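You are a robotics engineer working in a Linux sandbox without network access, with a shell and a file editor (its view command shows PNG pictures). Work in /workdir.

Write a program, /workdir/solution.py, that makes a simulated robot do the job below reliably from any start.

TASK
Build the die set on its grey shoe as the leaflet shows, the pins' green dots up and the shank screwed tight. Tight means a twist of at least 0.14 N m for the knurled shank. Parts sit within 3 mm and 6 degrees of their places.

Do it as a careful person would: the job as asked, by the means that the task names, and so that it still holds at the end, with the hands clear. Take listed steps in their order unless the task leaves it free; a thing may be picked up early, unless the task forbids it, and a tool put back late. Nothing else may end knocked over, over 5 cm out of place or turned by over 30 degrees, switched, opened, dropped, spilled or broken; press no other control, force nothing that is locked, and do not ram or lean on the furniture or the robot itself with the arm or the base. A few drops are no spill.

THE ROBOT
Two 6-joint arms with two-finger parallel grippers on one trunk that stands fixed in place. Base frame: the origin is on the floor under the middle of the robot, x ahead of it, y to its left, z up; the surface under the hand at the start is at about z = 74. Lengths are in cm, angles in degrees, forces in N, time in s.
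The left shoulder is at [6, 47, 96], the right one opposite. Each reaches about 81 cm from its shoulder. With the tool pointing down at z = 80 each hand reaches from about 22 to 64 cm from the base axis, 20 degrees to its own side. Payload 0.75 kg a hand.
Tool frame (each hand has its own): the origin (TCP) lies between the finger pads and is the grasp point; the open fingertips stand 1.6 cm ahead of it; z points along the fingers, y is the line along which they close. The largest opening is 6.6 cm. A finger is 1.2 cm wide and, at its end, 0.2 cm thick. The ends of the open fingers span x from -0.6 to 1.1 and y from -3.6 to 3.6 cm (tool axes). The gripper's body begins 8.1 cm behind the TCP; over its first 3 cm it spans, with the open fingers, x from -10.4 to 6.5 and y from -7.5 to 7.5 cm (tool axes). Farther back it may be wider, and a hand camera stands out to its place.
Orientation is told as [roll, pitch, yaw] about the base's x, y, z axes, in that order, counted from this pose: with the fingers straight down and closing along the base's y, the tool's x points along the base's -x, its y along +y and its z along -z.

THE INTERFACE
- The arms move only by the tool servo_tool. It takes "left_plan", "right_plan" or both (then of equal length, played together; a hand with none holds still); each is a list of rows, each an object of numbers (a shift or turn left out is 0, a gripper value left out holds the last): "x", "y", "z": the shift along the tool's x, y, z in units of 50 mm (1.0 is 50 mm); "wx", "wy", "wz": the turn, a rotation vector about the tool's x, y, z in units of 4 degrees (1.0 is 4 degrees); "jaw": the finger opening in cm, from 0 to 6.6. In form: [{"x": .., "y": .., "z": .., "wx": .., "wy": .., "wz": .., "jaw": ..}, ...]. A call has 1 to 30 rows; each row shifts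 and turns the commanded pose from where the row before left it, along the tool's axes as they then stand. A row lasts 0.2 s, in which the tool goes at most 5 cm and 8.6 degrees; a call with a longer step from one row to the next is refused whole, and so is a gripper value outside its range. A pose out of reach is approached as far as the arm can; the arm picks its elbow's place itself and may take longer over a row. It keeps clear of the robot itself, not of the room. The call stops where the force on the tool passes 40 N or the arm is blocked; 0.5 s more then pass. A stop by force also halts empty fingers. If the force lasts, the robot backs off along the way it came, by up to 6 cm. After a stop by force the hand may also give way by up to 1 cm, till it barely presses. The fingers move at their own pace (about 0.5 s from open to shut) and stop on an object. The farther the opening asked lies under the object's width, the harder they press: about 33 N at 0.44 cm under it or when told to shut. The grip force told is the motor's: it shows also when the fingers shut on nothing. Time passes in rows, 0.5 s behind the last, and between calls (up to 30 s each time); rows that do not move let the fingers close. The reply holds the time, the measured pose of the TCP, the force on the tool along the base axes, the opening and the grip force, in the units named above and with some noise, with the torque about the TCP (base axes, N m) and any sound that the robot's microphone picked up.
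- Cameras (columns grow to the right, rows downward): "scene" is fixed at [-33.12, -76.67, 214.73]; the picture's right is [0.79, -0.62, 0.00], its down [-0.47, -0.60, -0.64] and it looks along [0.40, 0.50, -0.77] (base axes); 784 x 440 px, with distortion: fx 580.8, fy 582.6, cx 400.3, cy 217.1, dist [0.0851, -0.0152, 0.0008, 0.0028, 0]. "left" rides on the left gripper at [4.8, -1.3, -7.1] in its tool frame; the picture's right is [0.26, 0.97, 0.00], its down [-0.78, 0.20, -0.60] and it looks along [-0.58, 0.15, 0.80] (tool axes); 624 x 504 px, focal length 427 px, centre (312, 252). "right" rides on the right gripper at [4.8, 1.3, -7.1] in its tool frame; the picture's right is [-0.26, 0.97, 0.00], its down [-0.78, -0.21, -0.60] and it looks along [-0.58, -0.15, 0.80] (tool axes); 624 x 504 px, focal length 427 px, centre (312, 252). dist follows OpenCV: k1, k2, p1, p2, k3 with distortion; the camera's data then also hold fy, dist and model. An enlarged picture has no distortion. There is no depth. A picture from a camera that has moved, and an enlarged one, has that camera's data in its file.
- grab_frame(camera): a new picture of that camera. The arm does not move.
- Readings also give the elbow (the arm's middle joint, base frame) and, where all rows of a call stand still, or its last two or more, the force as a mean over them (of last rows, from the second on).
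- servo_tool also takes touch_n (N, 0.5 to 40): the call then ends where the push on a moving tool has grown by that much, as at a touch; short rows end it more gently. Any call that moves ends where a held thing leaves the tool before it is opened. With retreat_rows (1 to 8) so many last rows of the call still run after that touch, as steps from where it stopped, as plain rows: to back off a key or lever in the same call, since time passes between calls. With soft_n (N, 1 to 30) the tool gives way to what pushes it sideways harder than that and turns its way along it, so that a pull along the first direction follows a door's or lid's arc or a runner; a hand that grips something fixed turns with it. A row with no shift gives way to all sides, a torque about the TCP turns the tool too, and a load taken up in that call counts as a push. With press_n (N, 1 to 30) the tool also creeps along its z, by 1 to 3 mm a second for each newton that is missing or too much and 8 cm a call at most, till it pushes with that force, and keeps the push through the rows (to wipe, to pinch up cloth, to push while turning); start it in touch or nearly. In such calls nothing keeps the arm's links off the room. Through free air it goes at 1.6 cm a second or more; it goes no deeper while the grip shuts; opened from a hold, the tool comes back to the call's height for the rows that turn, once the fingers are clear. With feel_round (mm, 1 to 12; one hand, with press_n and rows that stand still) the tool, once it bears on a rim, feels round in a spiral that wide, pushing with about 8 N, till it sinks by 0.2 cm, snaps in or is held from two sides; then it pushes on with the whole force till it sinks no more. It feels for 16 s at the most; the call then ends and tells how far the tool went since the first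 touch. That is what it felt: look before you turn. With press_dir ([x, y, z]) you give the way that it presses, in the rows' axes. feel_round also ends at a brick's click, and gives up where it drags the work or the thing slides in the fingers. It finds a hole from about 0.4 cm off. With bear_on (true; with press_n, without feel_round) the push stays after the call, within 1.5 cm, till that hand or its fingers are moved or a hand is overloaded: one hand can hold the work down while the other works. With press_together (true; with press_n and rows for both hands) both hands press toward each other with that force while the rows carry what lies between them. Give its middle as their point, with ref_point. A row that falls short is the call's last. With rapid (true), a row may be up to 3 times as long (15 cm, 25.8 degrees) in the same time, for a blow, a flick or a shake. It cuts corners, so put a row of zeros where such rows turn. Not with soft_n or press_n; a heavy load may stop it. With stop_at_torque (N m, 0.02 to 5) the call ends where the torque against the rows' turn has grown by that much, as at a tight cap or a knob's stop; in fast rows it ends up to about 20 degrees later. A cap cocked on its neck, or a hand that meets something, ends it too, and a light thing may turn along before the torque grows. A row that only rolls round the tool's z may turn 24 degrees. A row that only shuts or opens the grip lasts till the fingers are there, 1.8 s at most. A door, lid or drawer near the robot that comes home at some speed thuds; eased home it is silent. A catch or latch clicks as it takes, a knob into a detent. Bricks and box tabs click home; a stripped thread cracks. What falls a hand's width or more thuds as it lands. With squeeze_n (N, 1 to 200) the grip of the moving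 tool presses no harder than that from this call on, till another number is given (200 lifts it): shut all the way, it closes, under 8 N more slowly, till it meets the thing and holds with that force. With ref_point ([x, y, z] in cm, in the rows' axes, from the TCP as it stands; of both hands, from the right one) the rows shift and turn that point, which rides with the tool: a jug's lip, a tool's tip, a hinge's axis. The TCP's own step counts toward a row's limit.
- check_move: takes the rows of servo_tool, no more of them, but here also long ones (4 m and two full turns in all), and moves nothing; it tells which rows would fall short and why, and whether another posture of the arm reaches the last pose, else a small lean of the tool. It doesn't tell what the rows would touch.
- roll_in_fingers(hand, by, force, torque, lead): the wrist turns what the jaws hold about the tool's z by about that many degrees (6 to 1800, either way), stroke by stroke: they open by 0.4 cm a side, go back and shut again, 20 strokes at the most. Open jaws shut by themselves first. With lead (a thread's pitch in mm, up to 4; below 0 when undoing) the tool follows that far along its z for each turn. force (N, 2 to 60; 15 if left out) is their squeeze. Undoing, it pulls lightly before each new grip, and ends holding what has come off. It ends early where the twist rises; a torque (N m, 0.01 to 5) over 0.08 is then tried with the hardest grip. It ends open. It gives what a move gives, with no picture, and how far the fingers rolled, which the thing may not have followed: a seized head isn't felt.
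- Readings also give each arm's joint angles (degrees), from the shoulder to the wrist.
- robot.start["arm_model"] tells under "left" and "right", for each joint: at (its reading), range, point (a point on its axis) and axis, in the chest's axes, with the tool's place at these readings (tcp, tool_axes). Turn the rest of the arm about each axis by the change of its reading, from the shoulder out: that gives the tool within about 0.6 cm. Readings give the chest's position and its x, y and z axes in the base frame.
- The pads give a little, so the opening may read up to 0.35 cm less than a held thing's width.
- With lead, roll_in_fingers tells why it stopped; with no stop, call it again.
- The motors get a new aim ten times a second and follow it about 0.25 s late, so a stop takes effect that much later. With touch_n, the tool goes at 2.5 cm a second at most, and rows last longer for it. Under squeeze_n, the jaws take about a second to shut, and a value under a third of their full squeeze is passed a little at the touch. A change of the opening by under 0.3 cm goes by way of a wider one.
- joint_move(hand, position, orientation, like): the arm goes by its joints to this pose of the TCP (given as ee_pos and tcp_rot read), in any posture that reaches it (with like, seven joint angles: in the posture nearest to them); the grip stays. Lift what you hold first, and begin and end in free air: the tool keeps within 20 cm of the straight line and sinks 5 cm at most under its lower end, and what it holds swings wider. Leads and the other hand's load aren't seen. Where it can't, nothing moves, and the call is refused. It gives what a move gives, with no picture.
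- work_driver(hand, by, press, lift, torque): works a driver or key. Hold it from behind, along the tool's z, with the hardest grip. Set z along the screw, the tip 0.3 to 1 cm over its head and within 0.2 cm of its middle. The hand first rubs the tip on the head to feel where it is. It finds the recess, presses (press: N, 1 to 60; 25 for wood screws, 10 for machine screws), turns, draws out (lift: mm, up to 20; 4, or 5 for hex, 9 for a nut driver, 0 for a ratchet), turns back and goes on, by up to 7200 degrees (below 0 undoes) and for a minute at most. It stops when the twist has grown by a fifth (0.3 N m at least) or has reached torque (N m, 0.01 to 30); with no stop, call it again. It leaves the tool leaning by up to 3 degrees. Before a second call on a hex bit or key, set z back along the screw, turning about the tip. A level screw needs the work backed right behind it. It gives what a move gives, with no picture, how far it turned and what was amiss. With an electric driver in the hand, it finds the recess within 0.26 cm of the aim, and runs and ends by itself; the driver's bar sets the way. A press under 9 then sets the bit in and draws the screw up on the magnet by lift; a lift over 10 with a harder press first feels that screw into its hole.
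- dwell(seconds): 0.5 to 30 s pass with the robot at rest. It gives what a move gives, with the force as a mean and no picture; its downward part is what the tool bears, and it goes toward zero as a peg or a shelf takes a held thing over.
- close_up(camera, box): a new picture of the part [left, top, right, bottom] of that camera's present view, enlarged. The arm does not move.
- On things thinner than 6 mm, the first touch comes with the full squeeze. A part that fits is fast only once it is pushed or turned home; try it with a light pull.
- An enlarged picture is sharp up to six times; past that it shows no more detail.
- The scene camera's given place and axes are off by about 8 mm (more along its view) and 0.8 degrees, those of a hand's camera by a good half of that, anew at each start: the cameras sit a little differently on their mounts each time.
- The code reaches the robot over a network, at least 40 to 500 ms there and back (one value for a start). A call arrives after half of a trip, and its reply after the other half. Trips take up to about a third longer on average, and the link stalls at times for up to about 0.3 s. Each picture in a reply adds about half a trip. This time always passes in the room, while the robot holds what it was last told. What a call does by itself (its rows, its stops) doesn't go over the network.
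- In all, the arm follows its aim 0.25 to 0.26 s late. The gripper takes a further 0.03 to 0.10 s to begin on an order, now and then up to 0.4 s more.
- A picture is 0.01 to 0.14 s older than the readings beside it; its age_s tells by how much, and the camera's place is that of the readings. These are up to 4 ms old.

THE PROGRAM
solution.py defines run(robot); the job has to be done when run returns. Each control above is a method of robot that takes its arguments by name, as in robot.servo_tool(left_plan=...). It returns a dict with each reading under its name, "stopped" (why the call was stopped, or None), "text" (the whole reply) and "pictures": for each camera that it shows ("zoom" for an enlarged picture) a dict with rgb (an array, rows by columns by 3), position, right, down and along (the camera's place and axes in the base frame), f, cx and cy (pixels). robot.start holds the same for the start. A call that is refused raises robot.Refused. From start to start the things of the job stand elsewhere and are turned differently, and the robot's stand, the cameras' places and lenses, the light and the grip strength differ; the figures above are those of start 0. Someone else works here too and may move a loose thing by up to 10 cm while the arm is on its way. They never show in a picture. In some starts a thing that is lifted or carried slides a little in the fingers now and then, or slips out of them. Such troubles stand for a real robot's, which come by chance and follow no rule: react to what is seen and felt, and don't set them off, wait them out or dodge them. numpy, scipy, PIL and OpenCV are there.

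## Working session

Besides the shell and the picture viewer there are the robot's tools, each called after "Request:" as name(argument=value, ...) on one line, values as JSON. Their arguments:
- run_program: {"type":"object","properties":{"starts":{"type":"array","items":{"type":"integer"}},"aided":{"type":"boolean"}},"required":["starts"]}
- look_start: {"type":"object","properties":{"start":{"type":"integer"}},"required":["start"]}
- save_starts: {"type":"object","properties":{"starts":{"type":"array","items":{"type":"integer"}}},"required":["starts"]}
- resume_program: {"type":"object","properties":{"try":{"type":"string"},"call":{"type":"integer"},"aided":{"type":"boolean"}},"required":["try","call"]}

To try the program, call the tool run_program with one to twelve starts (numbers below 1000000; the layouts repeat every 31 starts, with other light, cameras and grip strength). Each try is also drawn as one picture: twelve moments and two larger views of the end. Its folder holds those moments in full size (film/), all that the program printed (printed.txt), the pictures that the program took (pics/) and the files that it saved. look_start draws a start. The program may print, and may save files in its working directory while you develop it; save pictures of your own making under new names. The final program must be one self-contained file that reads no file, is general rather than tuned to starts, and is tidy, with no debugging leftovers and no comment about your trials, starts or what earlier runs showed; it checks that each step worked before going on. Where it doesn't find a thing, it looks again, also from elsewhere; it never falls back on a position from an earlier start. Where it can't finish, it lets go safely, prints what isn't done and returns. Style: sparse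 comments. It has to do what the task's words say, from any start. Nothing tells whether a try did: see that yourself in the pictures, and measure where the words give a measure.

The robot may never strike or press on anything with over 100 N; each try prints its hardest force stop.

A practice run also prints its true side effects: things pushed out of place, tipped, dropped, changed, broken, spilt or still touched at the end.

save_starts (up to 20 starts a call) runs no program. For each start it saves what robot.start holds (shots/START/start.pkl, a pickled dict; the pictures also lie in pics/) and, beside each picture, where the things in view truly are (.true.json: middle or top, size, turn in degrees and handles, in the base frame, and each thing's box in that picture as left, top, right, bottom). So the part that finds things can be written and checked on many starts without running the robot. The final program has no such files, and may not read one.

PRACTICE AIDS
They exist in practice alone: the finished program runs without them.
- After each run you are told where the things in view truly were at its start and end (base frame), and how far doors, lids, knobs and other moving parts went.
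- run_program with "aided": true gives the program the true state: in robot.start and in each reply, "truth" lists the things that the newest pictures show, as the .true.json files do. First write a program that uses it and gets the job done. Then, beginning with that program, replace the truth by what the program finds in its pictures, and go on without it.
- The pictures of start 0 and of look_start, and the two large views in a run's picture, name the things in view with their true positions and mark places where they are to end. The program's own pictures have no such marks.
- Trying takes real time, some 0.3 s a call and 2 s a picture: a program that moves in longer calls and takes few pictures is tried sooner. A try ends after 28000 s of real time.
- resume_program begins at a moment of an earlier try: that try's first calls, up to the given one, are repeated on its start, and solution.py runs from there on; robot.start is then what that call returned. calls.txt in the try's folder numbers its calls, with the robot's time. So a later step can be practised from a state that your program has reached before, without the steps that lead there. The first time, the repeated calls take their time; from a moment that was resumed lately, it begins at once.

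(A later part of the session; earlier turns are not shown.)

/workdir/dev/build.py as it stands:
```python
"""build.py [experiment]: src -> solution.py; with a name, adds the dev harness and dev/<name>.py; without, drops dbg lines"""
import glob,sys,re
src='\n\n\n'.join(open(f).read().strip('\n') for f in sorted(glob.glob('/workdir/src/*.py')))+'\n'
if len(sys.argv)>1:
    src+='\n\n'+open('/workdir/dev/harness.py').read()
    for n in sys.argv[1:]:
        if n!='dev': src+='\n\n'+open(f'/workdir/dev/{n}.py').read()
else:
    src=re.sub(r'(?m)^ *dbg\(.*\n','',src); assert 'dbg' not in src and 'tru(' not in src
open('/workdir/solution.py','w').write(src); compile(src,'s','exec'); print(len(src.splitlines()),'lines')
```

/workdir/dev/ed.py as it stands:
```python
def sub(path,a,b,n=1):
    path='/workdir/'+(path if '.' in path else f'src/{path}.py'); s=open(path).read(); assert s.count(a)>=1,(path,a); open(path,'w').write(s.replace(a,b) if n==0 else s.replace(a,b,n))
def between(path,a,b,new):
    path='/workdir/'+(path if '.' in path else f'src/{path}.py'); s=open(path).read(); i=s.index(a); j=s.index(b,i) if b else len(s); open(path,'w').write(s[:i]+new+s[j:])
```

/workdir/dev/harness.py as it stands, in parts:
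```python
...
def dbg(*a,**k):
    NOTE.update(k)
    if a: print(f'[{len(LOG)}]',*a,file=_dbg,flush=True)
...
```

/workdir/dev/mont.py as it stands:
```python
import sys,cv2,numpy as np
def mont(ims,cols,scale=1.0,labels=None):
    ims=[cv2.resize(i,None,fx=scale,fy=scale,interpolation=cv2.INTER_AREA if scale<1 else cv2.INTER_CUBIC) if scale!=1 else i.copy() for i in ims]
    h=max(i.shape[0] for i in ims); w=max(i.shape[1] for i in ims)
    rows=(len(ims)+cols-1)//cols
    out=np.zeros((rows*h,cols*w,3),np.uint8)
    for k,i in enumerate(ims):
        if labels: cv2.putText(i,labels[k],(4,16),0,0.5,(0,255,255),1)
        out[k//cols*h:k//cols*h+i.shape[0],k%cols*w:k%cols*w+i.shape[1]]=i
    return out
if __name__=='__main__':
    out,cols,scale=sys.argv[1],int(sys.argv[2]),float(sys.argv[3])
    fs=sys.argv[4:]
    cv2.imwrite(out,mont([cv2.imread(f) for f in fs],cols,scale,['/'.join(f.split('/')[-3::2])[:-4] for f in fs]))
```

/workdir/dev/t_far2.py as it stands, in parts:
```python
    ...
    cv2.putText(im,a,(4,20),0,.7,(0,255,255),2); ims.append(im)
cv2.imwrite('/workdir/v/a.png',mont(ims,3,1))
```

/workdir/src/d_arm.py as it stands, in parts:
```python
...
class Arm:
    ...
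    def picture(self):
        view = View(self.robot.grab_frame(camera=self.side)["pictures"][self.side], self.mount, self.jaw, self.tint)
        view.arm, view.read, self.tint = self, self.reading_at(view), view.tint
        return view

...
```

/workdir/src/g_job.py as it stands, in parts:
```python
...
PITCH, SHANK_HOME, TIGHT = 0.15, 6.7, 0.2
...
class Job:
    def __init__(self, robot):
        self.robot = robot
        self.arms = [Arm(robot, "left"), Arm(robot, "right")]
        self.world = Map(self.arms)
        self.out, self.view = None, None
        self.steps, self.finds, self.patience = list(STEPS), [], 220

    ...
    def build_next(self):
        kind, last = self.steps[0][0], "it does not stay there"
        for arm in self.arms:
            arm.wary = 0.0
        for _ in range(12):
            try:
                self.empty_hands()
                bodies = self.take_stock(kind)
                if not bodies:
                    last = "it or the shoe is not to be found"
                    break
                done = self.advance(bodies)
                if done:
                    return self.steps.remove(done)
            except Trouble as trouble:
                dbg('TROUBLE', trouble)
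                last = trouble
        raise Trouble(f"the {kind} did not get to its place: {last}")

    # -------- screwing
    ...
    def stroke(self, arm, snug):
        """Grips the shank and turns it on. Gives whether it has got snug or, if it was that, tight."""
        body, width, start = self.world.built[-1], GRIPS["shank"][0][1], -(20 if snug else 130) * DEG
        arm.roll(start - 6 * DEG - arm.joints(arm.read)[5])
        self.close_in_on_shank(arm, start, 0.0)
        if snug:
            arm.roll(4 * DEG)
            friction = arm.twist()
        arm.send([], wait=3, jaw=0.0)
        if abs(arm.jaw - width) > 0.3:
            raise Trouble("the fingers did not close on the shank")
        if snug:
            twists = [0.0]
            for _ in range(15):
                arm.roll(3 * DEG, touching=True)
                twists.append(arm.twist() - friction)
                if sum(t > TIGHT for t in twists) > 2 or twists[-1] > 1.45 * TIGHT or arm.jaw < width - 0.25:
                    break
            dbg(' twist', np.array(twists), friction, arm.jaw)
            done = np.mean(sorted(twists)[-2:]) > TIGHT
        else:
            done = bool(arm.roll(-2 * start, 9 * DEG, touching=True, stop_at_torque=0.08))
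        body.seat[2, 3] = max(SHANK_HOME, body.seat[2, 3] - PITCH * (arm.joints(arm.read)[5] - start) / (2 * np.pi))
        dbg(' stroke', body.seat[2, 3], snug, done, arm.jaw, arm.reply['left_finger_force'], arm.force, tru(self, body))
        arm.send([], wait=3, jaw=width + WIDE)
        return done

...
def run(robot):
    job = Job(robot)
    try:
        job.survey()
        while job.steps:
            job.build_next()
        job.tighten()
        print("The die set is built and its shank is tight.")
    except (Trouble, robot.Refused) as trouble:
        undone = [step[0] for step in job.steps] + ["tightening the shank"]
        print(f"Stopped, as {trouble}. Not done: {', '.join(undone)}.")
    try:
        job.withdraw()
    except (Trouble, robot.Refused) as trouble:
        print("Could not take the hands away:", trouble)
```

View /workdir/runs/037_start310/film.png

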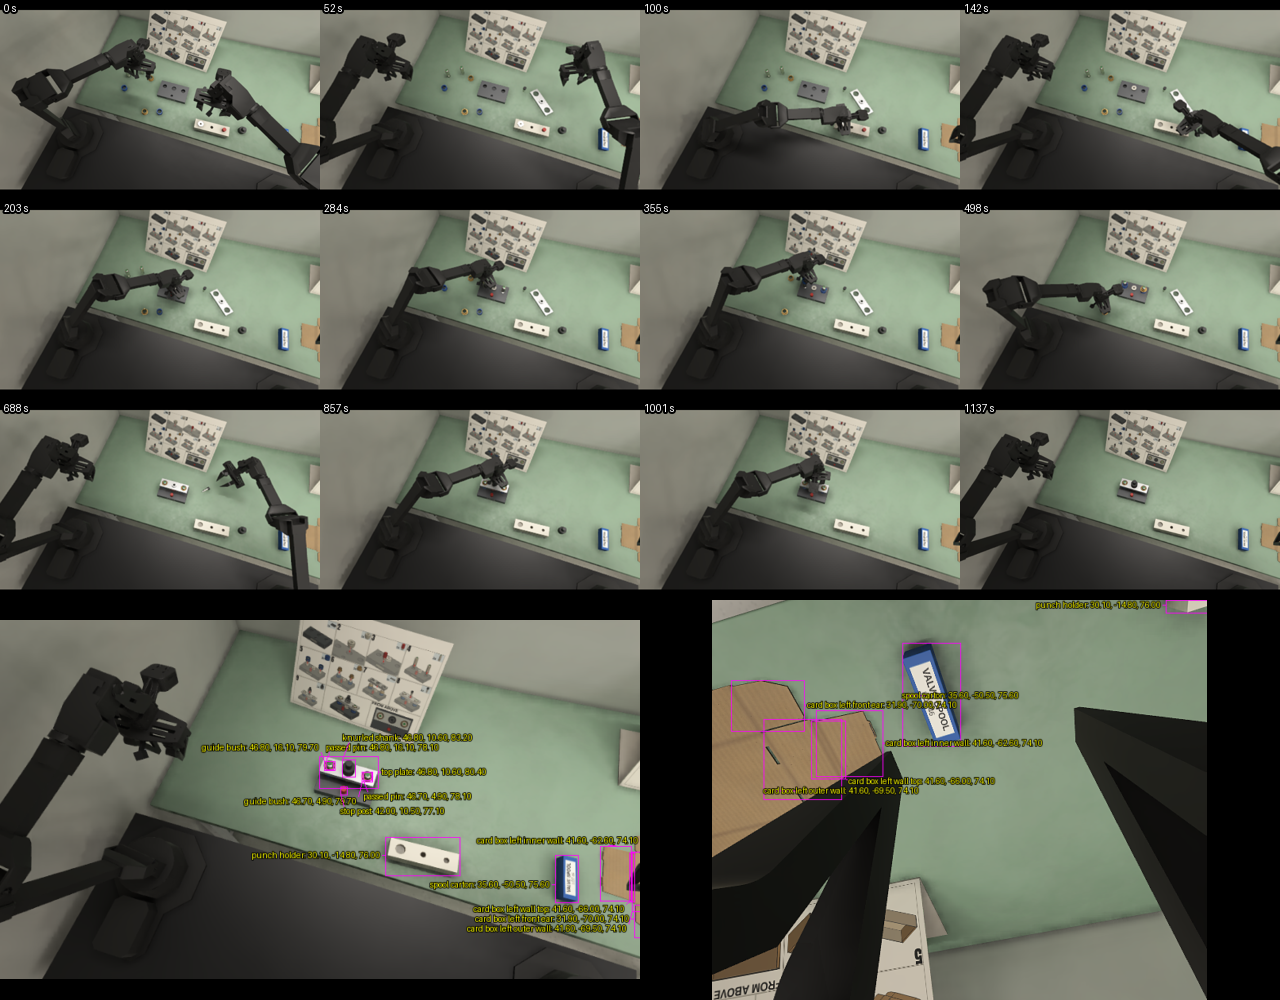

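```bash
cd /workdir; cat > dev/pics.py <<'E'
"""pics.py run t0 t1 cols scale: the program's own pictures between two clock times"""
from lib import *
r='/workdir/runs/'+sys.argv[1]; C=[l.split() for l in open(r+'/calls.txt')]; G=[c for c in C if c[3]=='grab_frame']
F=sorted(f for f in glob.glob(r+'/pics/*.png') if '/000_' not in f); print(len(G),len(F),F[:3]); ims=[]
for c,f in zip(G,F):
    if float(sys.argv[2])<=float(c[1])<=float(sys.argv[3]):
        im=cv2.imread(f); cv2.putText(im,f"{c[0]} {c[1]}s {f[-9:-4]}",(5,40),0,1.3,(0,255,255),3); ims.append(im)
cv2.imwrite('/workdir/v/a.png',mont(ims,int(sys.argv[4]),float(sys.argv[5])))
E
python3 dev/pics.py 037_start310 400 720 9 .33
```

```text
159 159 ['/workdir/runs/037_start310/pics/004_left.png', '/workdir/runs/037_start310/pics/006_left.png', '/workdir/runs/037_start310/pics/008_left.png']
```

View /workdir/v/a.png

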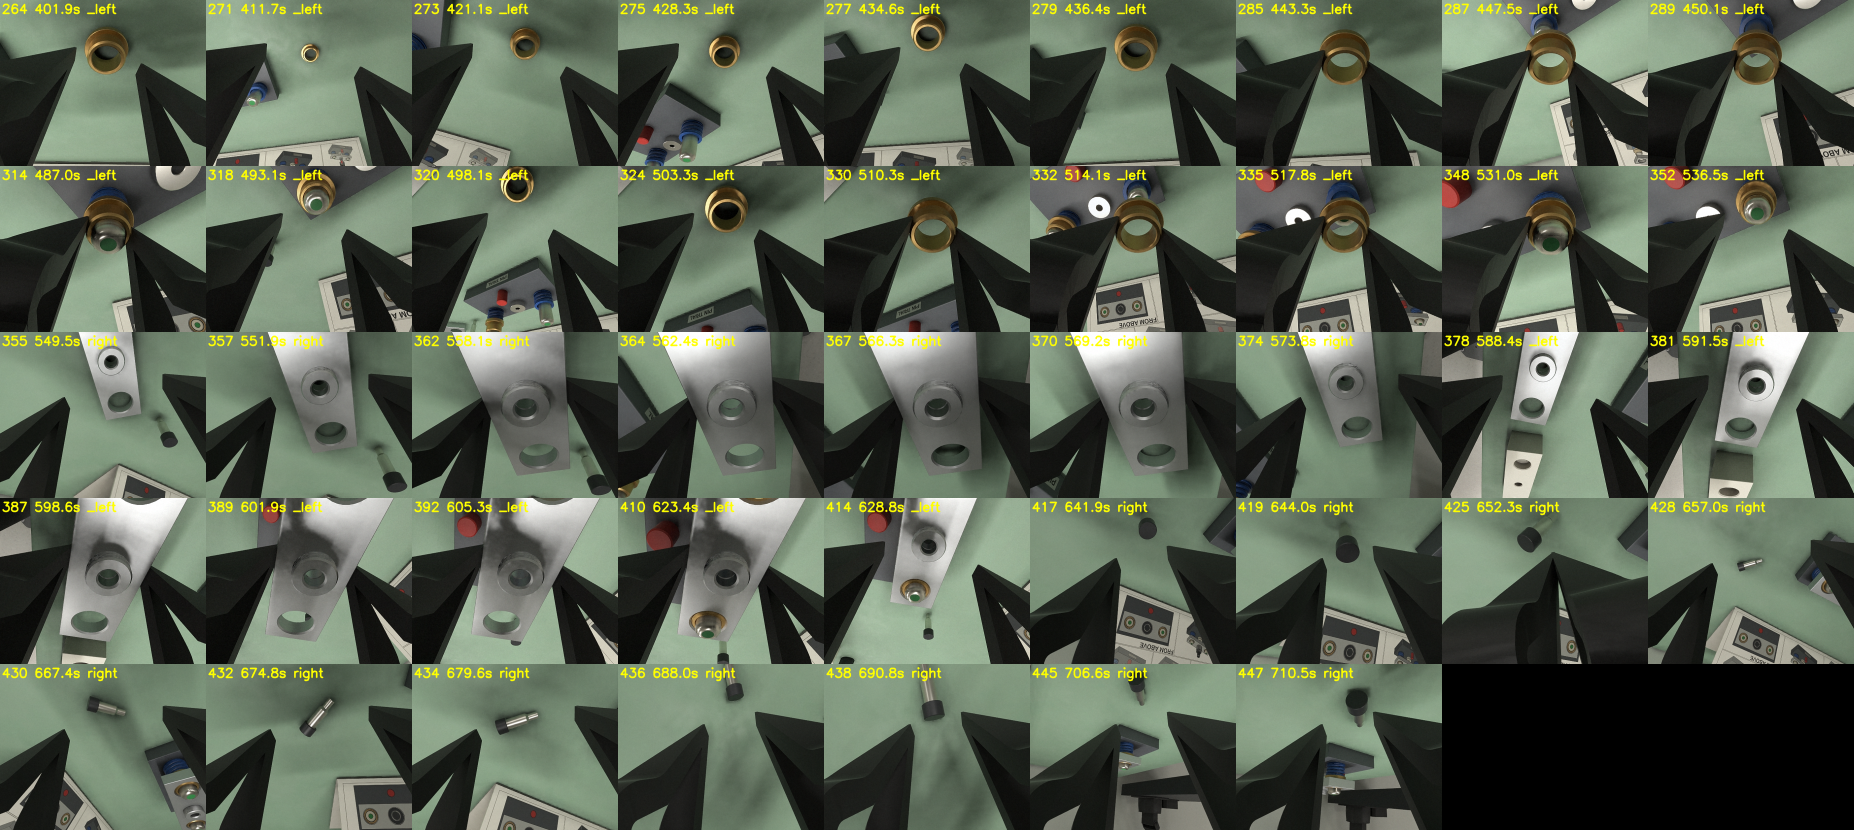

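```bash
cd /workdir/dev; python3 - <<'E'
from ed import *
sub('g_job','''                dbg('TROUBLE', trouble)
                last = trouble
''','''                dbg('TROUBLE', trouble)
                print(f"Setback: {trouble}.")
                last = trouble
''',0)
sub('g_job','''            done = np.mean(sorted(twists)[-2:]) > TIGHT
''','''            self.twist = np.mean(sorted(twists)[-2:])
            done = self.twist > TIGHT
''')
sub('g_job','self.out, self.view = None, None','self.out, self.view, self.twist = None, None, 0.0')
sub('g_job','''print("The die set is built and its shank is tight.")''','''print(f"The die set is built, and its shank is tightened with {job.twist:.2f} N m.")''')
E
cd /workdir; python3 dev/build.py dev
```

```text
2061 lines
```

Request:
run_program(starts=[320,321,322,323,324,325,326,327,328,329,330,310], aided=true)

```text
start 320: the program ran to its end; ended at 877 s after 576 calls; force stops 0; side effects: none; picture: runs/038_start320/film.png
truly, at the start (base frame, cm): die spring middle [30.0, 26.0, 75.1], turned 179.0 degrees; guide bush middle [29.4, 6.6, 75.0], turned -107.0 degrees; passed pin middle [37.5, 50.3, 77.6], turned -171.0 degrees; die spring middle [34.0, 37.7, 75.1], turned -70.0 degrees; guide bush middle [40.1, 28.9, 75.0], turned -174.0 degrees; die button middle [26.7, -0.8, 78.1], turned -91.0 degrees; top plate middle [55.0, -7.5, 75.1], turned 110.0 degrees; round punch middle [42.8, -15.8, 76.4], turned -22.0 degrees; knurled shank middle [42.7, -3.9, 76.4], turned -119.0 degrees; punch holder middle [26.6, -6.8, 76.0], turned -91.0 degrees; die shoe middle [40.1, 15.5, 75.2], turned -90.0 degrees; leaflet middle [69.6, 25.2, 87.3], turned -86.0 degrees
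truly, at the end (base frame, cm): passed pin middle [41.7, 9.9, 78.1], turned -23.0 degrees; guide bush middle [41.7, 9.9, 79.7], turned -96.0 degrees; passed pin middle [41.9, 21.1, 78.1], turned 137.0 degrees; guide bush middle [41.9, 21.1, 79.7], turned 178.0 degrees; stop post middle [37.0, 15.5, 77.1], turned -68.0 degrees; top plate middle [41.8, 15.5, 80.4], turned 88.0 degrees; knurled shank middle [41.8, 15.5, 83.2], turned -126.0 degrees; spool carton middle [30.6, -45.5, 75.6], turned -87.0 degrees; card box left inner wall middle [36.6, -57.6, 74.1], turned to 0.0 degrees (shut 90.0, open 0.0); card box left wall top middle [36.6, -61.0, 74.1], turned to 0.0 degrees (shut 90.0, open 0.0); card box left front ear middle [26.9, -65.0, 74.1], turned to 0.0 degrees (shut 90.0, open 0.0); card box left outer wall middle [36.6, -64.5, 74.1], turned to 0.0 degrees (shut 90.0, open 0.0); card box left back ear middle [46.3, -65.0, 74.1], turned to 0.0 degrees (shut 90.0, open 0.0)
truly, parts that move: card box left inner wall turns from 90 (shut) to 0 (open) degrees: 0 at the start, 0 to 0 on the way, 0 at the end; card box left back ear turns from 90 (shut) to 0 (open) degrees: 0 at the start, 0 to 0 on the way, 0 at the end; card box left wall top turns from 90 (shut) to 0 (open) degrees: 0 at the start, 0 to 0 on the way, 0 at the end; card box left front ear turns from 90 (shut) to 0 (open) degrees: 0 at the start, 0 to 0 on the way, 0 at the end; card box left outer wall turns from 90 (shut) to 0 (open) degrees: 0 at the start, 0 to 0 on the way, 0 at the end
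The die set is built, and its shank is tightened with 0.22 N m.

start 321: the program ran to its end; ended at 788 s after 577 calls; force stops 0; side effects: none; picture: runs/038_start321/film.png
truly, at the start (base frame, cm): passed pin middle [41.2, -3.3, 77.6], turned 70.0 degrees; die spring middle [51.4, 24.9, 75.1], turned -95.0 degrees; guide bush middle [29.6, 47.9, 75.0], turned -63.0 degrees; passed pin middle [49.2, 19.1, 77.6], turned -88.0 degrees; die spring middle [50.5, 35.2, 75.1], turned -76.0 degrees; guide bush middle [37.5, 36.4, 75.0], turned -95.0 degrees; die button middle [30.8, -1.4, 78.1], turned -89.0 degrees; stop post middle [30.9, -13.4, 78.6], turned -89.0 degrees; top plate middle [49.0, -14.9, 75.1], turned -117.0 degrees; round punch middle [22.1, 7.4, 76.4], turned -39.0 degrees; knurled shank middle [50.1, 7.7, 76.4], turned 58.0 degrees; punch holder middle [30.8, -7.4, 76.0], turned -89.0 degrees; die shoe middle [40.1, 15.5, 75.2], turned -90.0 degrees; leaflet middle [72.3, 26.6, 87.3], turned -95.0 degrees
truly, at the end (base frame, cm): passed pin middle [41.7, 9.9, 78.1], turned 79.0 degrees; guide bush middle [41.9, 21.1, 79.7], turned -99.0 degrees; passed pin middle [41.9, 21.1, 78.1], turned -97.0 degrees; guide bush middle [41.7, 9.9, 79.7], turned -125.0 degrees; stop post middle [37.0, 15.5, 77.1], turned -69.0 degrees; top plate middle [41.8, 15.5, 80.4], turned -91.0 degrees; knurled shank middle [41.8, 15.5, 83.2], turned 69.0 degrees; spool carton middle [30.6, -45.5, 75.6], turned -87.0 degrees; card box left inner wall middle [36.6, -57.6, 74.1], turned to 0.0 degrees (shut 90.0, open 0.0); card box left wall top middle [36.6, -61.0, 74.1], turned to 0.0 degrees (shut 90.0, open 0.0); card box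 left front ear middle [26.9, -65.0, 74.1], turned to 0.0 degrees (shut 90.0, open 0.0); card box left outer wall middle [36.6, -64.5, 74.1], turned to 0.0 degrees (shut 90.0, open 0.0); card box left back ear middle [46.3, -65.0, 74.1], turned to 0.0 degrees (shut 90.0, open 0.0)
truly, parts that move: card box left inner wall turns from 90 (shut) to 0 (open) degrees: 0 at the start, 0 to 0 on the way, 0 at the end; card box left wall top turns from 90 (shut) to 0 (open) degrees: 0 at the start, 0 to 0 on the way, 0 at the end; card box left front ear turns from 90 (shut) to 0 (open) degrees: 0 at the start, 0 to 0 on the way, 0 at the end; card box left outer wall turns from 90 (shut) to 0 (open) degrees: 0 at the start, 0 to 0 on the way, 0 at the end; card box left back ear turns from 90 (shut) to 0 (open) degrees: 0 at the start, 0 to 0 on the way, 0 at the end
The die set is built, and its shank is tightened with 0.22 N m.

start 322: the program ran to its end; ended at 673 s after 527 calls; force stops 0; side effects: none; picture: runs/038_start322/film.png
truly, at the start (base frame, cm): passed pin middle [43.6, 31.2, 77.6], turned -21.0 degrees; die spring middle [47.8, -1.3, 75.1], turned 61.0 degrees; guide bush middle [49.5, 35.7, 75.0], turned 135.0 degrees; passed pin middle [52.6, 14.4, 77.6], turned 75.0 degrees; die spring middle [29.7, 32.1, 75.1], turned 74.0 degrees; guide bush middle [30.0, 18.4, 75.0], turned -121.0 degrees; die button middle [28.7, -2.8, 78.1], turned -88.0 degrees; stop post middle [29.1, -14.8, 78.6], turned -88.0 degrees; top plate middle [43.0, -18.2, 75.1], turned 48.0 degrees; round punch middle [23.9, 5.0, 76.4], turned 50.0 degrees; knurled shank middle [54.6, 5.9, 76.4], turned 122.0 degrees; punch holder middle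 [28.9, -8.8, 76.0], turned -88.0 degrees; die shoe middle [40.1, 15.5, 75.2], turned -90.0 degrees
truly, at the end (base frame, cm): passed pin middle [41.9, 21.1, 78.1], turned -39.0 degrees; die spring middle [41.8, 9.8, 77.6], turned 58.0 degrees; guide bush middle [41.7, 9.9, 79.7], turned 92.0 degrees; passed pin middle [41.7, 9.9, 78.1], turned 52.0 degrees; guide bush middle [41.9, 21.1, 79.7], turned -114.0 degrees; stop post middle [37.0, 15.5, 77.1], turned -69.0 degrees; top plate middle [41.8, 15.5, 80.4], turned 88.0 degrees; knurled shank middle [41.8, 15.5, 83.2], turned 66.0 degrees; spool carton middle [30.6, -45.5, 75.6], turned -87.0 degrees; card box left inner wall middle [36.6, -57.6, 74.1], turned to 0.0 degrees (shut 90.0, open 0.0); card box left wall top middle [36.6, -61.0, 74.1], turned to 0.0 degrees (shut 90.0, open 0.0); card box left front ear middle [26.9, -65.0, 74.1], turned to 0.0 degrees (shut 90.0, open 0.0); card box left outer wall middle [36.6, -64.5, 74.1], turned to 0.0 degrees (shut 90.0, open 0.0); card box left back ear middle [46.3, -65.0, 74.1], turned to 0.0 degrees (shut 90.0, open 0.0)
truly, parts that move: card box left inner wall turns from 90 (shut) to 0 (open) degrees: 0 at the start, 0 to 0 on the way, 0 at the end; card box left wall top turns from 90 (shut) to 0 (open) degrees: 0 at the start, 0 to 0 on the way, 0 at the end; card box left back ear turns from 90 (shut) to 0 (open) degrees: 0 at the start, 0 to 0 on the way, 0 at the end; card box left front ear turns from 90 (shut) to 0 (open) degrees: 0 at the start, 0 to 0 on the way, 0 at the end; card box left outer wall turns from 90 (shut) to 0 (open) degrees: 0 at the start, 0 to 0 on the way, 0 at the end
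The die set is built, and its shank is tightened with 0.27 N m.

start 323: the program ran to its end; ended at 812 s after 578 calls; force stops 1, the hardest at 40 N; side effects: none; picture: runs/038_start323/film.png
truly, at the start (base frame, cm): passed pin middle [49.2, -4.3, 77.6], turned -154.0 degrees; die spring middle [51.7, 1.4, 75.1], turned -9.0 degrees; guide bush middle [54.2, 18.7, 75.0], turned -91.0 degrees; passed pin middle [27.2, 24.6, 77.6], turned 15.0 degrees; die spring middle [36.8, 46.9, 75.1], turned 101.0 degrees; guide bush middle [30.1, 11.8, 75.0], turned -10.0 degrees; die button middle [31.2, -13.4, 78.1], turned -85.0 degrees; stop post middle [32.2, -25.4, 78.6], turned -85.0 degrees; top plate middle [60.8, -16.8, 75.1], turned 179.0 degrees; round punch middle [49.1, 14.8, 76.4], turned -99.0 degrees; knurled shank middle [22.5, 3.1, 76.4], turned 160.0 degrees; punch holder middle [31.7, -19.4, 76.0], turned -85.0 degrees; die shoe middle [40.1, 10.5, 75.2], turned -90.0 degrees; leaflet middle [72.1, 19.1, 87.3], turned -84.0 degrees
truly, at the end (base frame, cm): passed pin middle [41.7, 4.9, 78.1], turned -134.0 degrees; guide bush middle [41.7, 4.9, 79.7], turned -114.0 degrees; passed pin middle [41.9, 16.1, 78.1], turned 25.0 degrees; guide bush middle [41.9, 16.1, 79.7], turned -2.0 degrees; top plate middle [41.8, 10.5, 80.4], turned -91.0 degrees; knurled shank middle [41.8, 10.5, 83.2], turned 147.0 degrees; spool carton middle [30.6, -50.5, 75.6], turned -87.0 degrees; card box left inner wall middle [36.6, -62.6, 74.1], turned to 0.0 degrees (shut 90.0, open 0.0); card box left wall top middle [36.6, -66.0, 74.1], turned to 0.0 degrees (shut 90.0, open 0.0); punch holder middle [31.7, -19.5, 76.0], turned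 -86.0 degrees; card box left front ear middle [26.9, -70.0, 74.1], turned to 0.0 degrees (shut 90.0, open 0.0); card box left outer wall middle [36.6, -69.5, 74.1], turned to 0.0 degrees (shut 90.0, open 0.0)
truly, parts that move: card box left inner wall turns from 90 (shut) to 0 (open) degrees: 0 at the start, 0 to 0 on the way, 0 at the end; card box left wall top turns from 90 (shut) to 0 (open) degrees: 0 at the start, 0 to 0 on the way, 0 at the end; card box left front ear turns from 90 (shut) to 0 (open) degrees: 0 at the start, 0 to 0 on the way, 0 at the end; card box left outer wall turns from 90 (shut) to 0 (open) degrees: 0 at the start, 0 to 0 on the way, 0 at the end
The die set is built, and its shank is tightened with 0.25 N m.

start 324: the program ran to its end; ended at 1026 s after 628 calls; force stops 1, the hardest at 40 N; side effects: none; picture: runs/038_start324/film.png
truly, at the start (base frame, cm): passed pin middle [31.8, 31.1, 77.6], turned -103.0 degrees; die spring middle [35.0, 1.6, 75.1], turned 53.0 degrees; guide bush middle [56.3, 26.5, 75.0], turned 59.0 degrees; passed pin middle [61.2, 9.0, 77.6], turned -145.0 degrees; die spring middle [41.1, 13.1, 75.1], turned -37.0 degrees; guide bush middle [42.9, 25.5, 75.0], turned 140.0 degrees; die button middle [35.4, -9.5, 78.1], turned -66.0 degrees; stop post middle [40.3, -20.4, 78.6], turned -66.0 degrees; top plate middle [55.1, -21.1, 75.1], turned -166.0 degrees; round punch middle [58.5, -13.4, 76.4], turned 97.0 degrees; knurled shank middle [51.2, -2.4, 76.4], turned 131.0 degrees; punch holder middle [37.8, -15.0, 76.0], turned -66.0 degrees; die shoe middle [50.1, 10.5, 75.2], turned -90.0 degrees
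truly, at the end (base frame, cm): passed pin middle [51.9, 16.1, 78.1], turned -104.0 degrees; die spring middle [51.7, 4.9, 77.6], turned 67.0 degrees; guide bush middle [51.6, 4.9, 79.7], turned 43.0 degrees; passed pin middle [51.7, 4.9, 78.1], turned -154.0 degrees; guide bush middle [51.9, 16.1, 79.7], turned 134.0 degrees; stop post middle [47.0, 10.5, 77.1], turned -30.0 degrees; top plate middle [51.8, 10.5, 80.4], turned -92.0 degrees; knurled shank middle [51.8, 10.5, 83.2], turned 150.0 degrees; spool carton middle [40.6, -50.5, 75.6], turned -87.0 degrees; card box left inner wall middle [46.6, -62.6, 74.1], turned to 0.0 degrees (shut 90.0, open 0.0); card box left front ear middle [36.9, -70.0, 74.1], turned to 0.0 degrees (shut 90.0, open 0.0); card box left wall top middle [46.6, -66.0, 74.1], turned to 0.0 degrees (shut 90.0, open 0.0)
truly, parts that move: card box left inner wall turns from 90 (shut) to 0 (open) degrees: 0 at the start, 0 to 0 on the way, 0 at the end; card box left wall top turns from 90 (shut) to 0 (open) degrees: 0 at the start, 0 to 0 on the way, 0 at the end; card box left front ear turns from 90 (shut) to 0 (open) degrees: 0 at the start, 0 to 0 on the way, 0 at the end
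The die set is built, and its shank is tightened with 0.26 N m.

start 325: the program ran to its end; ended at 880 s after 476 calls; force stops 0; side effects: none; picture: runs/038_start325/film.png
truly, at the start (base frame, cm): passed pin middle [50.1, 1.4, 77.6], turned 84.0 degrees; die spring middle [49.8, 20.7, 75.1], turned 75.0 degrees; guide bush middle [24.8, 28.8, 75.0], turned -63.0 degrees; passed pin middle [38.2, 29.9, 77.6], turned -77.0 degrees; die spring middle [26.0, 22.4, 75.1], turned 97.0 degrees; guide bush middle [45.2, 40.6, 75.0], turned 109.0 degrees; die button middle [28.6, -1.7, 78.1], turned -87.0 degrees; stop post middle [29.1, -13.7, 78.6], turned -87.0 degrees; top plate middle [44.4, -18.0, 75.1], turned 88.0 degrees; round punch middle [29.2, 4.5, 76.4], turned 82.0 degrees; knurled shank middle [40.3, 1.3, 76.4], turned 21.0 degrees; die shoe middle [40.1, 15.5, 75.2], turned -90.0 degrees; punch holder middle [28.9, -7.7, 76.0], turned -87.0 degrees; leaflet middle [71.9, 19.9, 87.3], turned -99.0 degrees
truly, at the end (base frame, cm): passed pin middle [41.8, 9.9, 78.1], turned 83.0 degrees; guide bush middle [41.9, 21.1, 79.7], turned -68.0 degrees; passed pin middle [41.8, 21.1, 78.1], turned -88.0 degrees; guide bush middle [41.7, 9.9, 79.7], turned 66.0 degrees; stop post middle [37.0, 15.5, 77.1], turned -70.0 degrees; top plate middle [41.8, 15.5, 80.4], turned 89.0 degrees; knurled shank middle [41.8, 15.5, 83.2], turned 21.0 degrees; spool carton middle [30.6, -45.5, 75.6], turned -87.0 degrees; card box left inner wall middle [36.6, -57.6, 74.1], turned to 0.0 degrees (shut 90.0, open 0.0); card box left wall top middle [36.6, -61.0, 74.1], turned to 0.0 degrees (shut 90.0, open 0.0); card box left front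 ear middle [26.9, -65.0, 74.1], turned to 0.0 degrees (shut 90.0, open 0.0); card box left outer wall middle [36.6, -64.5, 74.1], turned to 0.0 degrees (shut 90.0, open 0.0); card box left back ear middle [46.3, -65.0, 74.1], turned to 0.0 degrees (shut 90.0, open 0.0)
truly, parts that move: card box left inner wall turns from 90 (shut) to 0 (open) degrees: 0 at the start, 0 to 0 on the way, 0 at the end; card box left wall top turns from 90 (shut) to 0 (open) degrees: 0 at the start, 0 to 0 on the way, 0 at the end; card box left front ear turns from 90 (shut) to 0 (open) degrees: 0 at the start, 0 to 0 on the way, 0 at the end; card box left outer wall turns from 90 (shut) to 0 (open) degrees: 0 at the start, 0 to 0 on the way, 0 at the end; card box left back ear turns from 90 (shut) to 0 (open) degrees: 0 at the start, 0 to 0 on the way, 0 at the end
The die set is built, and its shank is tightened with 0.28 N m.

start 326: the program ran to its end; ended at 759 s after 526 calls; force stops 0; side effects: none; picture: runs/038_start326/film.png
truly, at the start (base frame, cm): passed pin middle [58.9, 20.1, 77.6], turned 167.0 degrees; die spring middle [29.2, 12.1, 75.1], turned -21.0 degrees; guide bush middle [22.6, 21.8, 75.0], turned -163.0 degrees; passed pin middle [28.8, 22.6, 77.6], turned 164.0 degrees; die spring middle [44.3, 34.2, 75.1], turned 129.0 degrees; guide bush middle [54.9, 34.4, 75.0], turned 172.0 degrees; die button middle [29.8, 0.5, 78.1], turned -87.0 degrees; stop post middle [30.4, -11.5, 78.6], turned -87.0 degrees; top plate middle [51.4, 17.8, 75.1], turned -77.0 degrees; round punch middle [46.6, -0.8, 76.4], turned 1.0 degrees; knurled shank middle [41.2, -12.2, 76.4], turned -64.0 degrees; punch holder middle [30.1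, -5.5, 76.0], turned -87.0 degrees; die shoe middle [40.1, 15.5, 75.2], turned -90.0 degrees; leaflet middle [73.6, 11.0, 87.3], turned -92.0 degrees
truly, at the end (base frame, cm): passed pin middle [41.8, 9.9, 78.1], turned 149.0 degrees; guide bush middle [41.9, 21.1, 79.7], turned -158.0 degrees; passed pin middle [41.9, 21.1, 78.1], turned 175.0 degrees; guide bush middle [41.7, 9.9, 79.7], turned 135.0 degrees; stop post middle [37.0, 15.5, 77.1], turned -60.0 degrees; top plate middle [41.8, 15.5, 80.4], turned -92.0 degrees; knurled shank middle [41.8, 15.5, 83.2], turned -45.0 degrees; spool carton middle [30.6, -45.5, 75.6], turned -87.0 degrees; card box left inner wall middle [36.6, -57.6, 74.1], turned to 0.0 degrees (shut 90.0, open 0.0); card box left wall top middle [36.6, -61.0, 74.1], turned to 0.0 degrees (shut 90.0, open 0.0); card box left front ear middle [26.9, -65.0, 74.1], turned to 0.0 degrees (shut 90.0, open 0.0); card box left outer wall middle [36.6, -64.5, 74.1], turned to 0.0 degrees (shut 90.0, open 0.0); card box left back ear middle [46.3, -65.0, 74.1], turned to 0.0 degrees (shut 90.0, open 0.0)
truly, parts that move: card box left inner wall turns from 90 (shut) to 0 (open) degrees: 0 at the start, 0 to 0 on the way, 0 at the end; card box left wall top turns from 90 (shut) to 0 (open) degrees: 0 at the start, 0 to 0 on the way, 0 at the end; card box left front ear turns from 90 (shut) to 0 (open) degrees: 0 at the start, 0 to 0 on the way, 0 at the end; card box left outer wall turns from 90 (shut) to 0 (open) degrees: 0 at the start, 0 to 0 on the way, 0 at the end; card box left back ear turns from 90 (shut) to 0 (open) degrees: 0 at the start, 0 to 0 on the way, 0 at the end
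Setback: the bush is not where it was.
The die set is built, and its shank is tightened with 0.22 N m.

start 327: the program ran to its end; ended at 895 s after 569 calls; force stops 0; side effects: none; picture: runs/038_start327/film.png
truly, at the start (base frame, cm): passed pin middle [36.6, 23.5, 77.6], turned -106.0 degrees; die spring middle [26.0, 23.9, 75.1], turned -114.0 degrees; guide bush middle [22.2, 2.2, 75.0], turned 48.0 degrees; passed pin middle [43.3, 31.9, 77.6], turned -45.0 degrees; die spring middle [46.4, 9.3, 75.1], turned 141.0 degrees; guide bush middle [29.8, 40.9, 75.0], turned -38.0 degrees; die button middle [23.5, -10.9, 78.1], turned -77.0 degrees; stop post middle [26.1, -22.6, 78.6], turned -77.0 degrees; top plate middle [45.6, -7.9, 75.1], turned 82.0 degrees; round punch middle [36.1, -14.2, 76.4], turned -84.0 degrees; knurled shank middle [36.6, -23.0, 76.4], turned -47.0 degrees; punch holder middle [24.8, -16.8, 76.0], turned -77.0 degrees; die shoe middle [35.1, 10.5, 75.2], turned -90.0 degrees; leaflet middle [68.3, 12.4, 87.3], turned -87.0 degrees; spool carton middle [25.6, -50.5, 75.6], turned -87.0 degrees
truly, at the end (base frame, cm): passed pin middle [36.9, 16.1, 78.1], turned -106.0 degrees; guide bush middle [36.7, 4.9, 79.7], turned -65.0 degrees; passed pin middle [36.7, 4.9, 78.1], turned -76.0 degrees; guide bush middle [36.9, 16.1, 79.7], turned -81.0 degrees; stop post middle [32.0, 10.5, 77.1], turned -54.0 degrees; top plate middle [36.8, 10.5, 80.4], turned -92.0 degrees; knurled shank middle [36.8, 10.5, 83.2], turned -10.0 degrees; spool carton middle [25.6, -50.5, 75.6], turned -87.0 degrees; card box left inner wall middle [31.6, -62.6, 74.1], turned to 0.0 degrees (shut 90.0, open 0.0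); card box left wall top middle [31.6, -66.0, 74.1], turned to 0.0 degrees (shut 90.0, open 0.0); card box left outer wall middle [31.6, -69.5, 74.1], turned to 0.0 degrees (shut 90.0, open 0.0); card box left front ear middle [21.9, -70.0, 74.1], turned to 0.0 degrees (shut 90.0, open 0.0); punch holder middle [24.8, -16.8, 76.0], turned -77.0 degrees; card box left back ear middle [41.3, -70.0, 74.1], turned to 0.0 degrees (shut 90.0, open 0.0)
truly, parts that move: card box left inner wall turns from 90 (shut) to 0 (open) degrees: 0 at the start, 0 to 0 on the way, 0 at the end; card box left outer wall turns from 90 (shut) to 0 (open) degrees: 0 at the start, 0 to 0 on the way, 0 at the end; card box left front ear turns from 90 (shut) to 0 (open) degrees: 0 at the start, 0 to 0 on the way, 0 at the end; card box left wall top turns from 90 (shut) to 0 (open) degrees: 0 at the start, 0 to 0 on the way, 0 at the end; card box left back ear turns from 90 (shut) to 0 (open) degrees: 0 at the start, 0 to 0 on the way, 0 at the end
Setback: the spring is not where it was.
The die set is built, and its shank is tightened with 0.25 N m.

start 328: the program ran to its end; ended at 1011 s after 592 calls; force stops 0; side effects: none; picture: runs/038_start328/film.png
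truly, at the start (base frame, cm): passed pin middle [31.1, 42.3, 77.6], turned -25.0 degrees; die spring middle [54.6, 26.3, 75.1], turned 77.0 degrees; guide bush middle [30.3, 19.8, 75.0], turned 121.0 degrees; passed pin middle [53.2, 18.6, 77.6], turned 128.0 degrees; die spring middle [25.2, 33.3, 75.1], turned 89.0 degrees; guide bush middle [24.3, 6.4, 75.0], turned 9.0 degrees; die button middle [27.4, -7.0, 78.1], turned -73.0 degrees; stop post middle [30.9, -18.5, 78.6], turned -73.0 degrees; top plate middle [57.4, -16.4, 75.1], turned -120.0 degrees; round punch middle [37.5, -1.0, 76.4], turned 121.0 degrees; knurled shank middle [38.8, -13.4, 76.4], turned -91.0 degrees; punch holder middle [29.1, -12.7, 76.0], turned -73.0 degrees; die shoe middle [40.1, 15.5, 75.2], turned -90.0 degrees; leaflet middle [70.0, 15.3, 87.3], turned -87.0 degrees
truly, at the end (base frame, cm): passed pin middle [41.9, 21.1, 78.1], turned -55.0 degrees; guide bush middle [41.9, 21.1, 79.7], turned 134.0 degrees; passed pin middle [41.8, 9.9, 78.1], turned 108.0 degrees; guide bush middle [41.8, 9.9, 79.7], turned 6.0 degrees; stop post middle [37.0, 15.5, 77.1], turned -51.0 degrees; top plate middle [41.8, 15.5, 80.4], turned -91.0 degrees; knurled shank middle [41.8, 15.5, 83.2], turned -53.0 degrees; spool carton middle [30.6, -45.5, 75.6], turned -87.0 degrees; card box left inner wall middle [36.6, -57.6, 74.1], turned to 0.0 degrees (shut 90.0, open 0.0); card box left wall top middle [36.6, -61.0, 74.1], turned to 0.0 degrees (shut 90.0, open 0.0); card box left front ear middle [26.9, -65.0, 74.1], turned to 0.0 degrees (shut 90.0, open 0.0); card box left outer wall middle [36.6, -64.5, 74.1], turned to 0.0 degrees (shut 90.0, open 0.0); card box left back ear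 middle [46.3, -65.0, 74.1], turned to 0.0 degrees (shut 90.0, open 0.0)
truly, parts that move: card box left inner wall turns from 90 (shut) to 0 (open) degrees: 0 at the start, 0 to 0 on the way, 0 at the end; card box left wall top turns from 90 (shut) to 0 (open) degrees: 0 at the start, 0 to 0 on the way, 0 at the end; card box left front ear turns from 90 (shut) to 0 (open) degrees: 0 at the start, 0 to 0 on the way, 0 at the end; card box left outer wall turns from 90 (shut) to 0 (open) degrees: 0 at the start, 0 to 0 on the way, 0 at the end; card box left back ear turns from 90 (shut) to 0 (open) degrees: 0 at the start, 0 to 0 on the way, 0 at the end
The die set is built, and its shank is tightened with 0.24 N m.

start 329: the program ran to its end; ended at 820 s after 614 calls; force stops 0; side effects: none; picture: runs/038_start329/film.png
truly, at the start (base frame, cm): passed pin middle [45.3, 40.6, 77.6], turned 119.0 degrees; die spring middle [58.4, 10.1, 75.1], turned 57.0 degrees; guide bush middle [30.4, 4.3, 75.0], turned -82.0 degrees; passed pin middle [35.1, 39.4, 77.6], turned 112.0 degrees; die spring middle [36.3, 2.8, 75.1], turned -50.0 degrees; guide bush middle [49.1, 25.2, 75.0], turned -83.0 degrees; die button middle [34.9, -9.5, 78.1], turned -99.0 degrees; stop post middle [33.0, -21.4, 78.6], turned -99.0 degrees; top plate middle [51.3, -10.5, 75.1], turned -149.0 degrees; round punch middle [45.6, -28.4, 76.4], turned 10.0 degrees; knurled shank middle [32.3, 15.8, 76.4], turned 30.0 degrees; punch holder middle [33.9, -15.4, 76.0], turned -99.0 degrees; die shoe middle [45.1, 10.5, 75.2], turned -90.0 degrees
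truly, at the end (base frame, cm): passed pin middle [46.7, 4.9, 78.1], turned 90.0 degrees; die spring middle [46.7, 4.9, 77.6], turned 42.0 degrees; guide bush middle [46.7, 4.9, 79.7], turned -65.0 degrees; passed pin middle [46.8, 16.1, 78.1], turned 82.0 degrees; guide bush middle [46.9, 16.1, 79.7], turned -91.0 degrees; stop post middle [42.0, 10.5, 77.1], turned -69.0 degrees; top plate middle [46.8, 10.5, 80.4], turned -92.0 degrees; knurled shank middle [46.8, 10.5, 83.2], turned 30.0 degrees; spool carton middle [35.6, -50.5, 75.6], turned -87.0 degrees; card box left inner wall middle [41.6, -62.6, 74.1], turned to 0.0 degrees (shut 90.0, open 0.0); card box left front ear middle [31.9, -70.0, 74.1], turned to 0.0 degrees (shut 90.0, open 0.0); card box left wall top middle [41.6, -66.0, 74.1], turned to 0.0 degrees (shut 90.0, open 0.0); card box left outer wall middle [41.6, -69.5, 74.1], turned to 0.0 degrees (shut 90.0, open 0.0); punch holder middle [33.9, -15.5, 76.0], turned -100.0 degrees
truly, parts that move: card box left inner wall turns from 90 (shut) to 0 (open) degrees: 0 at the start, 0 to 0 on the way, 0 at the end; card box left front ear turns from 90 (shut) to 0 (open) degrees: 0 at the start, 0 to 0 on the way, 0 at the end; card box left wall top turns from 90 (shut) to 0 (open) degrees: 0 at the start, 0 to 0 on the way, 0 at the end; card box left outer wall turns from 90 (shut) to 0 (open) degrees: 0 at the start, 0 to 0 on the way, 0 at the end
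The die set is built, and its shank is tightened with 0.27 N m.

start 330: the program ran to its end; ended at 861 s after 556 calls; force stops 0; side effects: none; picture: runs/038_start330/film.png
truly, at the start (base frame, cm): passed pin middle [50.8, 35.0, 77.6], turned 127.0 degrees; die spring middle [57.5, 22.2, 75.1], turned 111.0 degrees; guide bush middle [49.7, 17.6, 75.0], turned -11.0 degrees; passed pin middle [55.8, 16.3, 77.6], turned 111.0 degrees; die spring middle [35.6, 31.8, 75.1], turned -136.0 degrees; guide bush middle [40.9, 44.8, 75.0], turned -115.0 degrees; die button middle [31.4, -5.9, 78.1], turned -118.0 degrees; stop post middle [25.7, -16.5, 78.6], turned -118.0 degrees; top plate middle [45.5, -18.0, 75.1], turned 13.0 degrees; round punch middle [35.8, 1.0, 76.4], turned -62.0 degrees; knurled shank middle [53.2, 7.4, 76.4], turned -165.0 degrees; punch holder middle [28.5, -11.2, 76.0], turned -118.0 degrees; die shoe middle [40.1, 15.5, 75.2], turned -90.0 degrees; leaflet middle [74.2, 9.5, 87.3], turned -91.0 degrees; spool carton middle [30.6, -45.5, 75.6], turned -87.0 degrees
truly, at the end (base frame, cm): passed pin middle [41.9, 21.1, 78.1], turned 105.0 degrees; guide bush middle [41.7, 9.9, 79.7], turned -46.0 degrees; passed pin middle [41.7, 9.9, 78.1], turned 90.0 degrees; guide bush middle [41.9, 21.1, 79.7], turned -158.0 degrees; stop post middle [37.0, 15.5, 77.1], turned -88.0 degrees; top plate middle [41.8, 15.6, 80.4], turned 89.0 degrees; knurled shank middle [41.8, 15.6, 83.2], turned 141.0 degrees; spool carton middle [30.6, -45.5, 75.6], turned -87.0 degrees; card box left inner wall middle [36.6, -57.6, 74.1], turned to 0.0 degrees (shut 90.0, open 0.0); card box left wall top middle [36.6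, -61.0, 74.1], turned to 0.0 degrees (shut 90.0, open 0.0); card box left front ear middle [26.9, -65.0, 74.1], turned to 0.0 degrees (shut 90.0, open 0.0); card box left outer wall middle [36.6, -64.5, 74.1], turned to 0.0 degrees (shut 90.0, open 0.0); card box left back ear middle [46.3, -65.0, 74.1], turned to 0.0 degrees (shut 90.0, open 0.0)
truly, parts that move: card box left inner wall turns from 90 (shut) to 0 (open) degrees: 0 at the start, 0 to 0 on the way, 0 at the end; card box left wall top turns from 90 (shut) to 0 (open) degrees: 0 at the start, 0 to 0 on the way, 0 at the end; card box left front ear turns from 90 (shut) to 0 (open) degrees: 0 at the start, 0 to 0 on the way, 0 at the end; card box left outer wall turns from 90 (shut) to 0 (open) degrees: 0 at the start, 0 to 0 on the way, 0 at the end; card box left back ear turns from 90 (shut) to 0 (open) degrees: 0 at the start, 0 to 0 on the way, 0 at the end
Setback: the plate is not where it was.
The die set is built, and its shank is tightened with 0.27 N m.

start 310: the program ran to its end; ended at 1124 s after 723 calls; force stops 0; side effects: none; picture: runs/038_start310/film.png
truly, at the start (base frame, cm): passed pin middle [48.0, 40.0, 77.6], turned -26.0 degrees; die spring middle [39.1, 39.3, 75.1], turned -96.0 degrees; guide bush middle [28.8, 22.7, 75.0], turned 90.0 degrees; passed pin middle [52.4, 32.4, 77.6], turned 169.0 degrees; die spring middle [31.1, 14.5, 75.1], turned -161.0 degrees; guide bush middle [50.2, 26.2, 75.0], turned 126.0 degrees; die button middle [30.0, -8.9, 78.1], turned -88.0 degrees; stop post middle [30.4, -20.9, 78.6], turned -88.0 degrees; top plate middle [47.1, -17.5, 75.1], turned -136.0 degrees; round punch middle [51.2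, -6.5, 76.4], turned -133.0 degrees; knurled shank middle [34.0, -30.7, 76.4], turned 62.0 degrees; die shoe middle [45.1, 10.5, 75.2], turned -90.0 degrees; punch holder middle [30.2, -14.9, 76.0], turned -88.0 degrees; leaflet middle [75.7, 14.5, 87.3], turned -96.0 degrees
truly, at the end (base frame, cm): passed pin middle [46.9, 16.1, 78.1], turned -57.0 degrees; guide bush middle [46.9, 16.1, 79.7], turned 102.0 degrees; passed pin middle [46.7, 4.9, 78.1], turned 139.0 degrees; guide bush middle [46.7, 4.9, 79.7], turned 88.0 degrees; stop post middle [42.0, 10.5, 77.1], turned -67.0 degrees; top plate middle [46.8, 10.5, 80.4], turned -92.0 degrees; knurled shank middle [46.8, 10.5, 83.2], turned 56.0 degrees; spool carton middle [35.6, -50.5, 75.6], turned -87.0 degrees; card box left inner wall middle [41.6, -62.6, 74.1], turned to 0.0 degrees (shut 90.0, open 0.0); card box left front ear middle [31.9, -70.0, 74.1], turned to 0.0 degrees (shut 90.0, open 0.0); card box left wall top middle [41.6, -66.0, 74.1], turned to 0.0 degrees (shut 90.0, open 0.0); card box left outer wall middle [41.6, -69.5, 74.1], turned to 0.0 degrees (shut 90.0, open 0.0); punch holder middle [30.2, -15.0, 76.0], turned -88.0 degrees
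truly, parts that move: card box left inner wall turns from 90 (shut) to 0 (open) degrees: 0 at the start, 0 to 0 on the way, 0 at the end; card box left wall top turns from 90 (shut) to 0 (open) degrees: 0 at the start, 0 to 0 on the way, 0 at the end; card box left outer wall turns from 90 (shut) to 0 (open) degrees: 0 at the start, 0 to 0 on the way, 0 at the end; card box left front ear turns from 90 (shut) to 0 (open) degrees: 0 at the start, 0 to 0 on the way, 0 at the end
Setback: the plate has slipped out of the hand.
Setback: the punch has slipped out of the hand.
The die set is built, and its shank is tightened with 0.26 N m.
```

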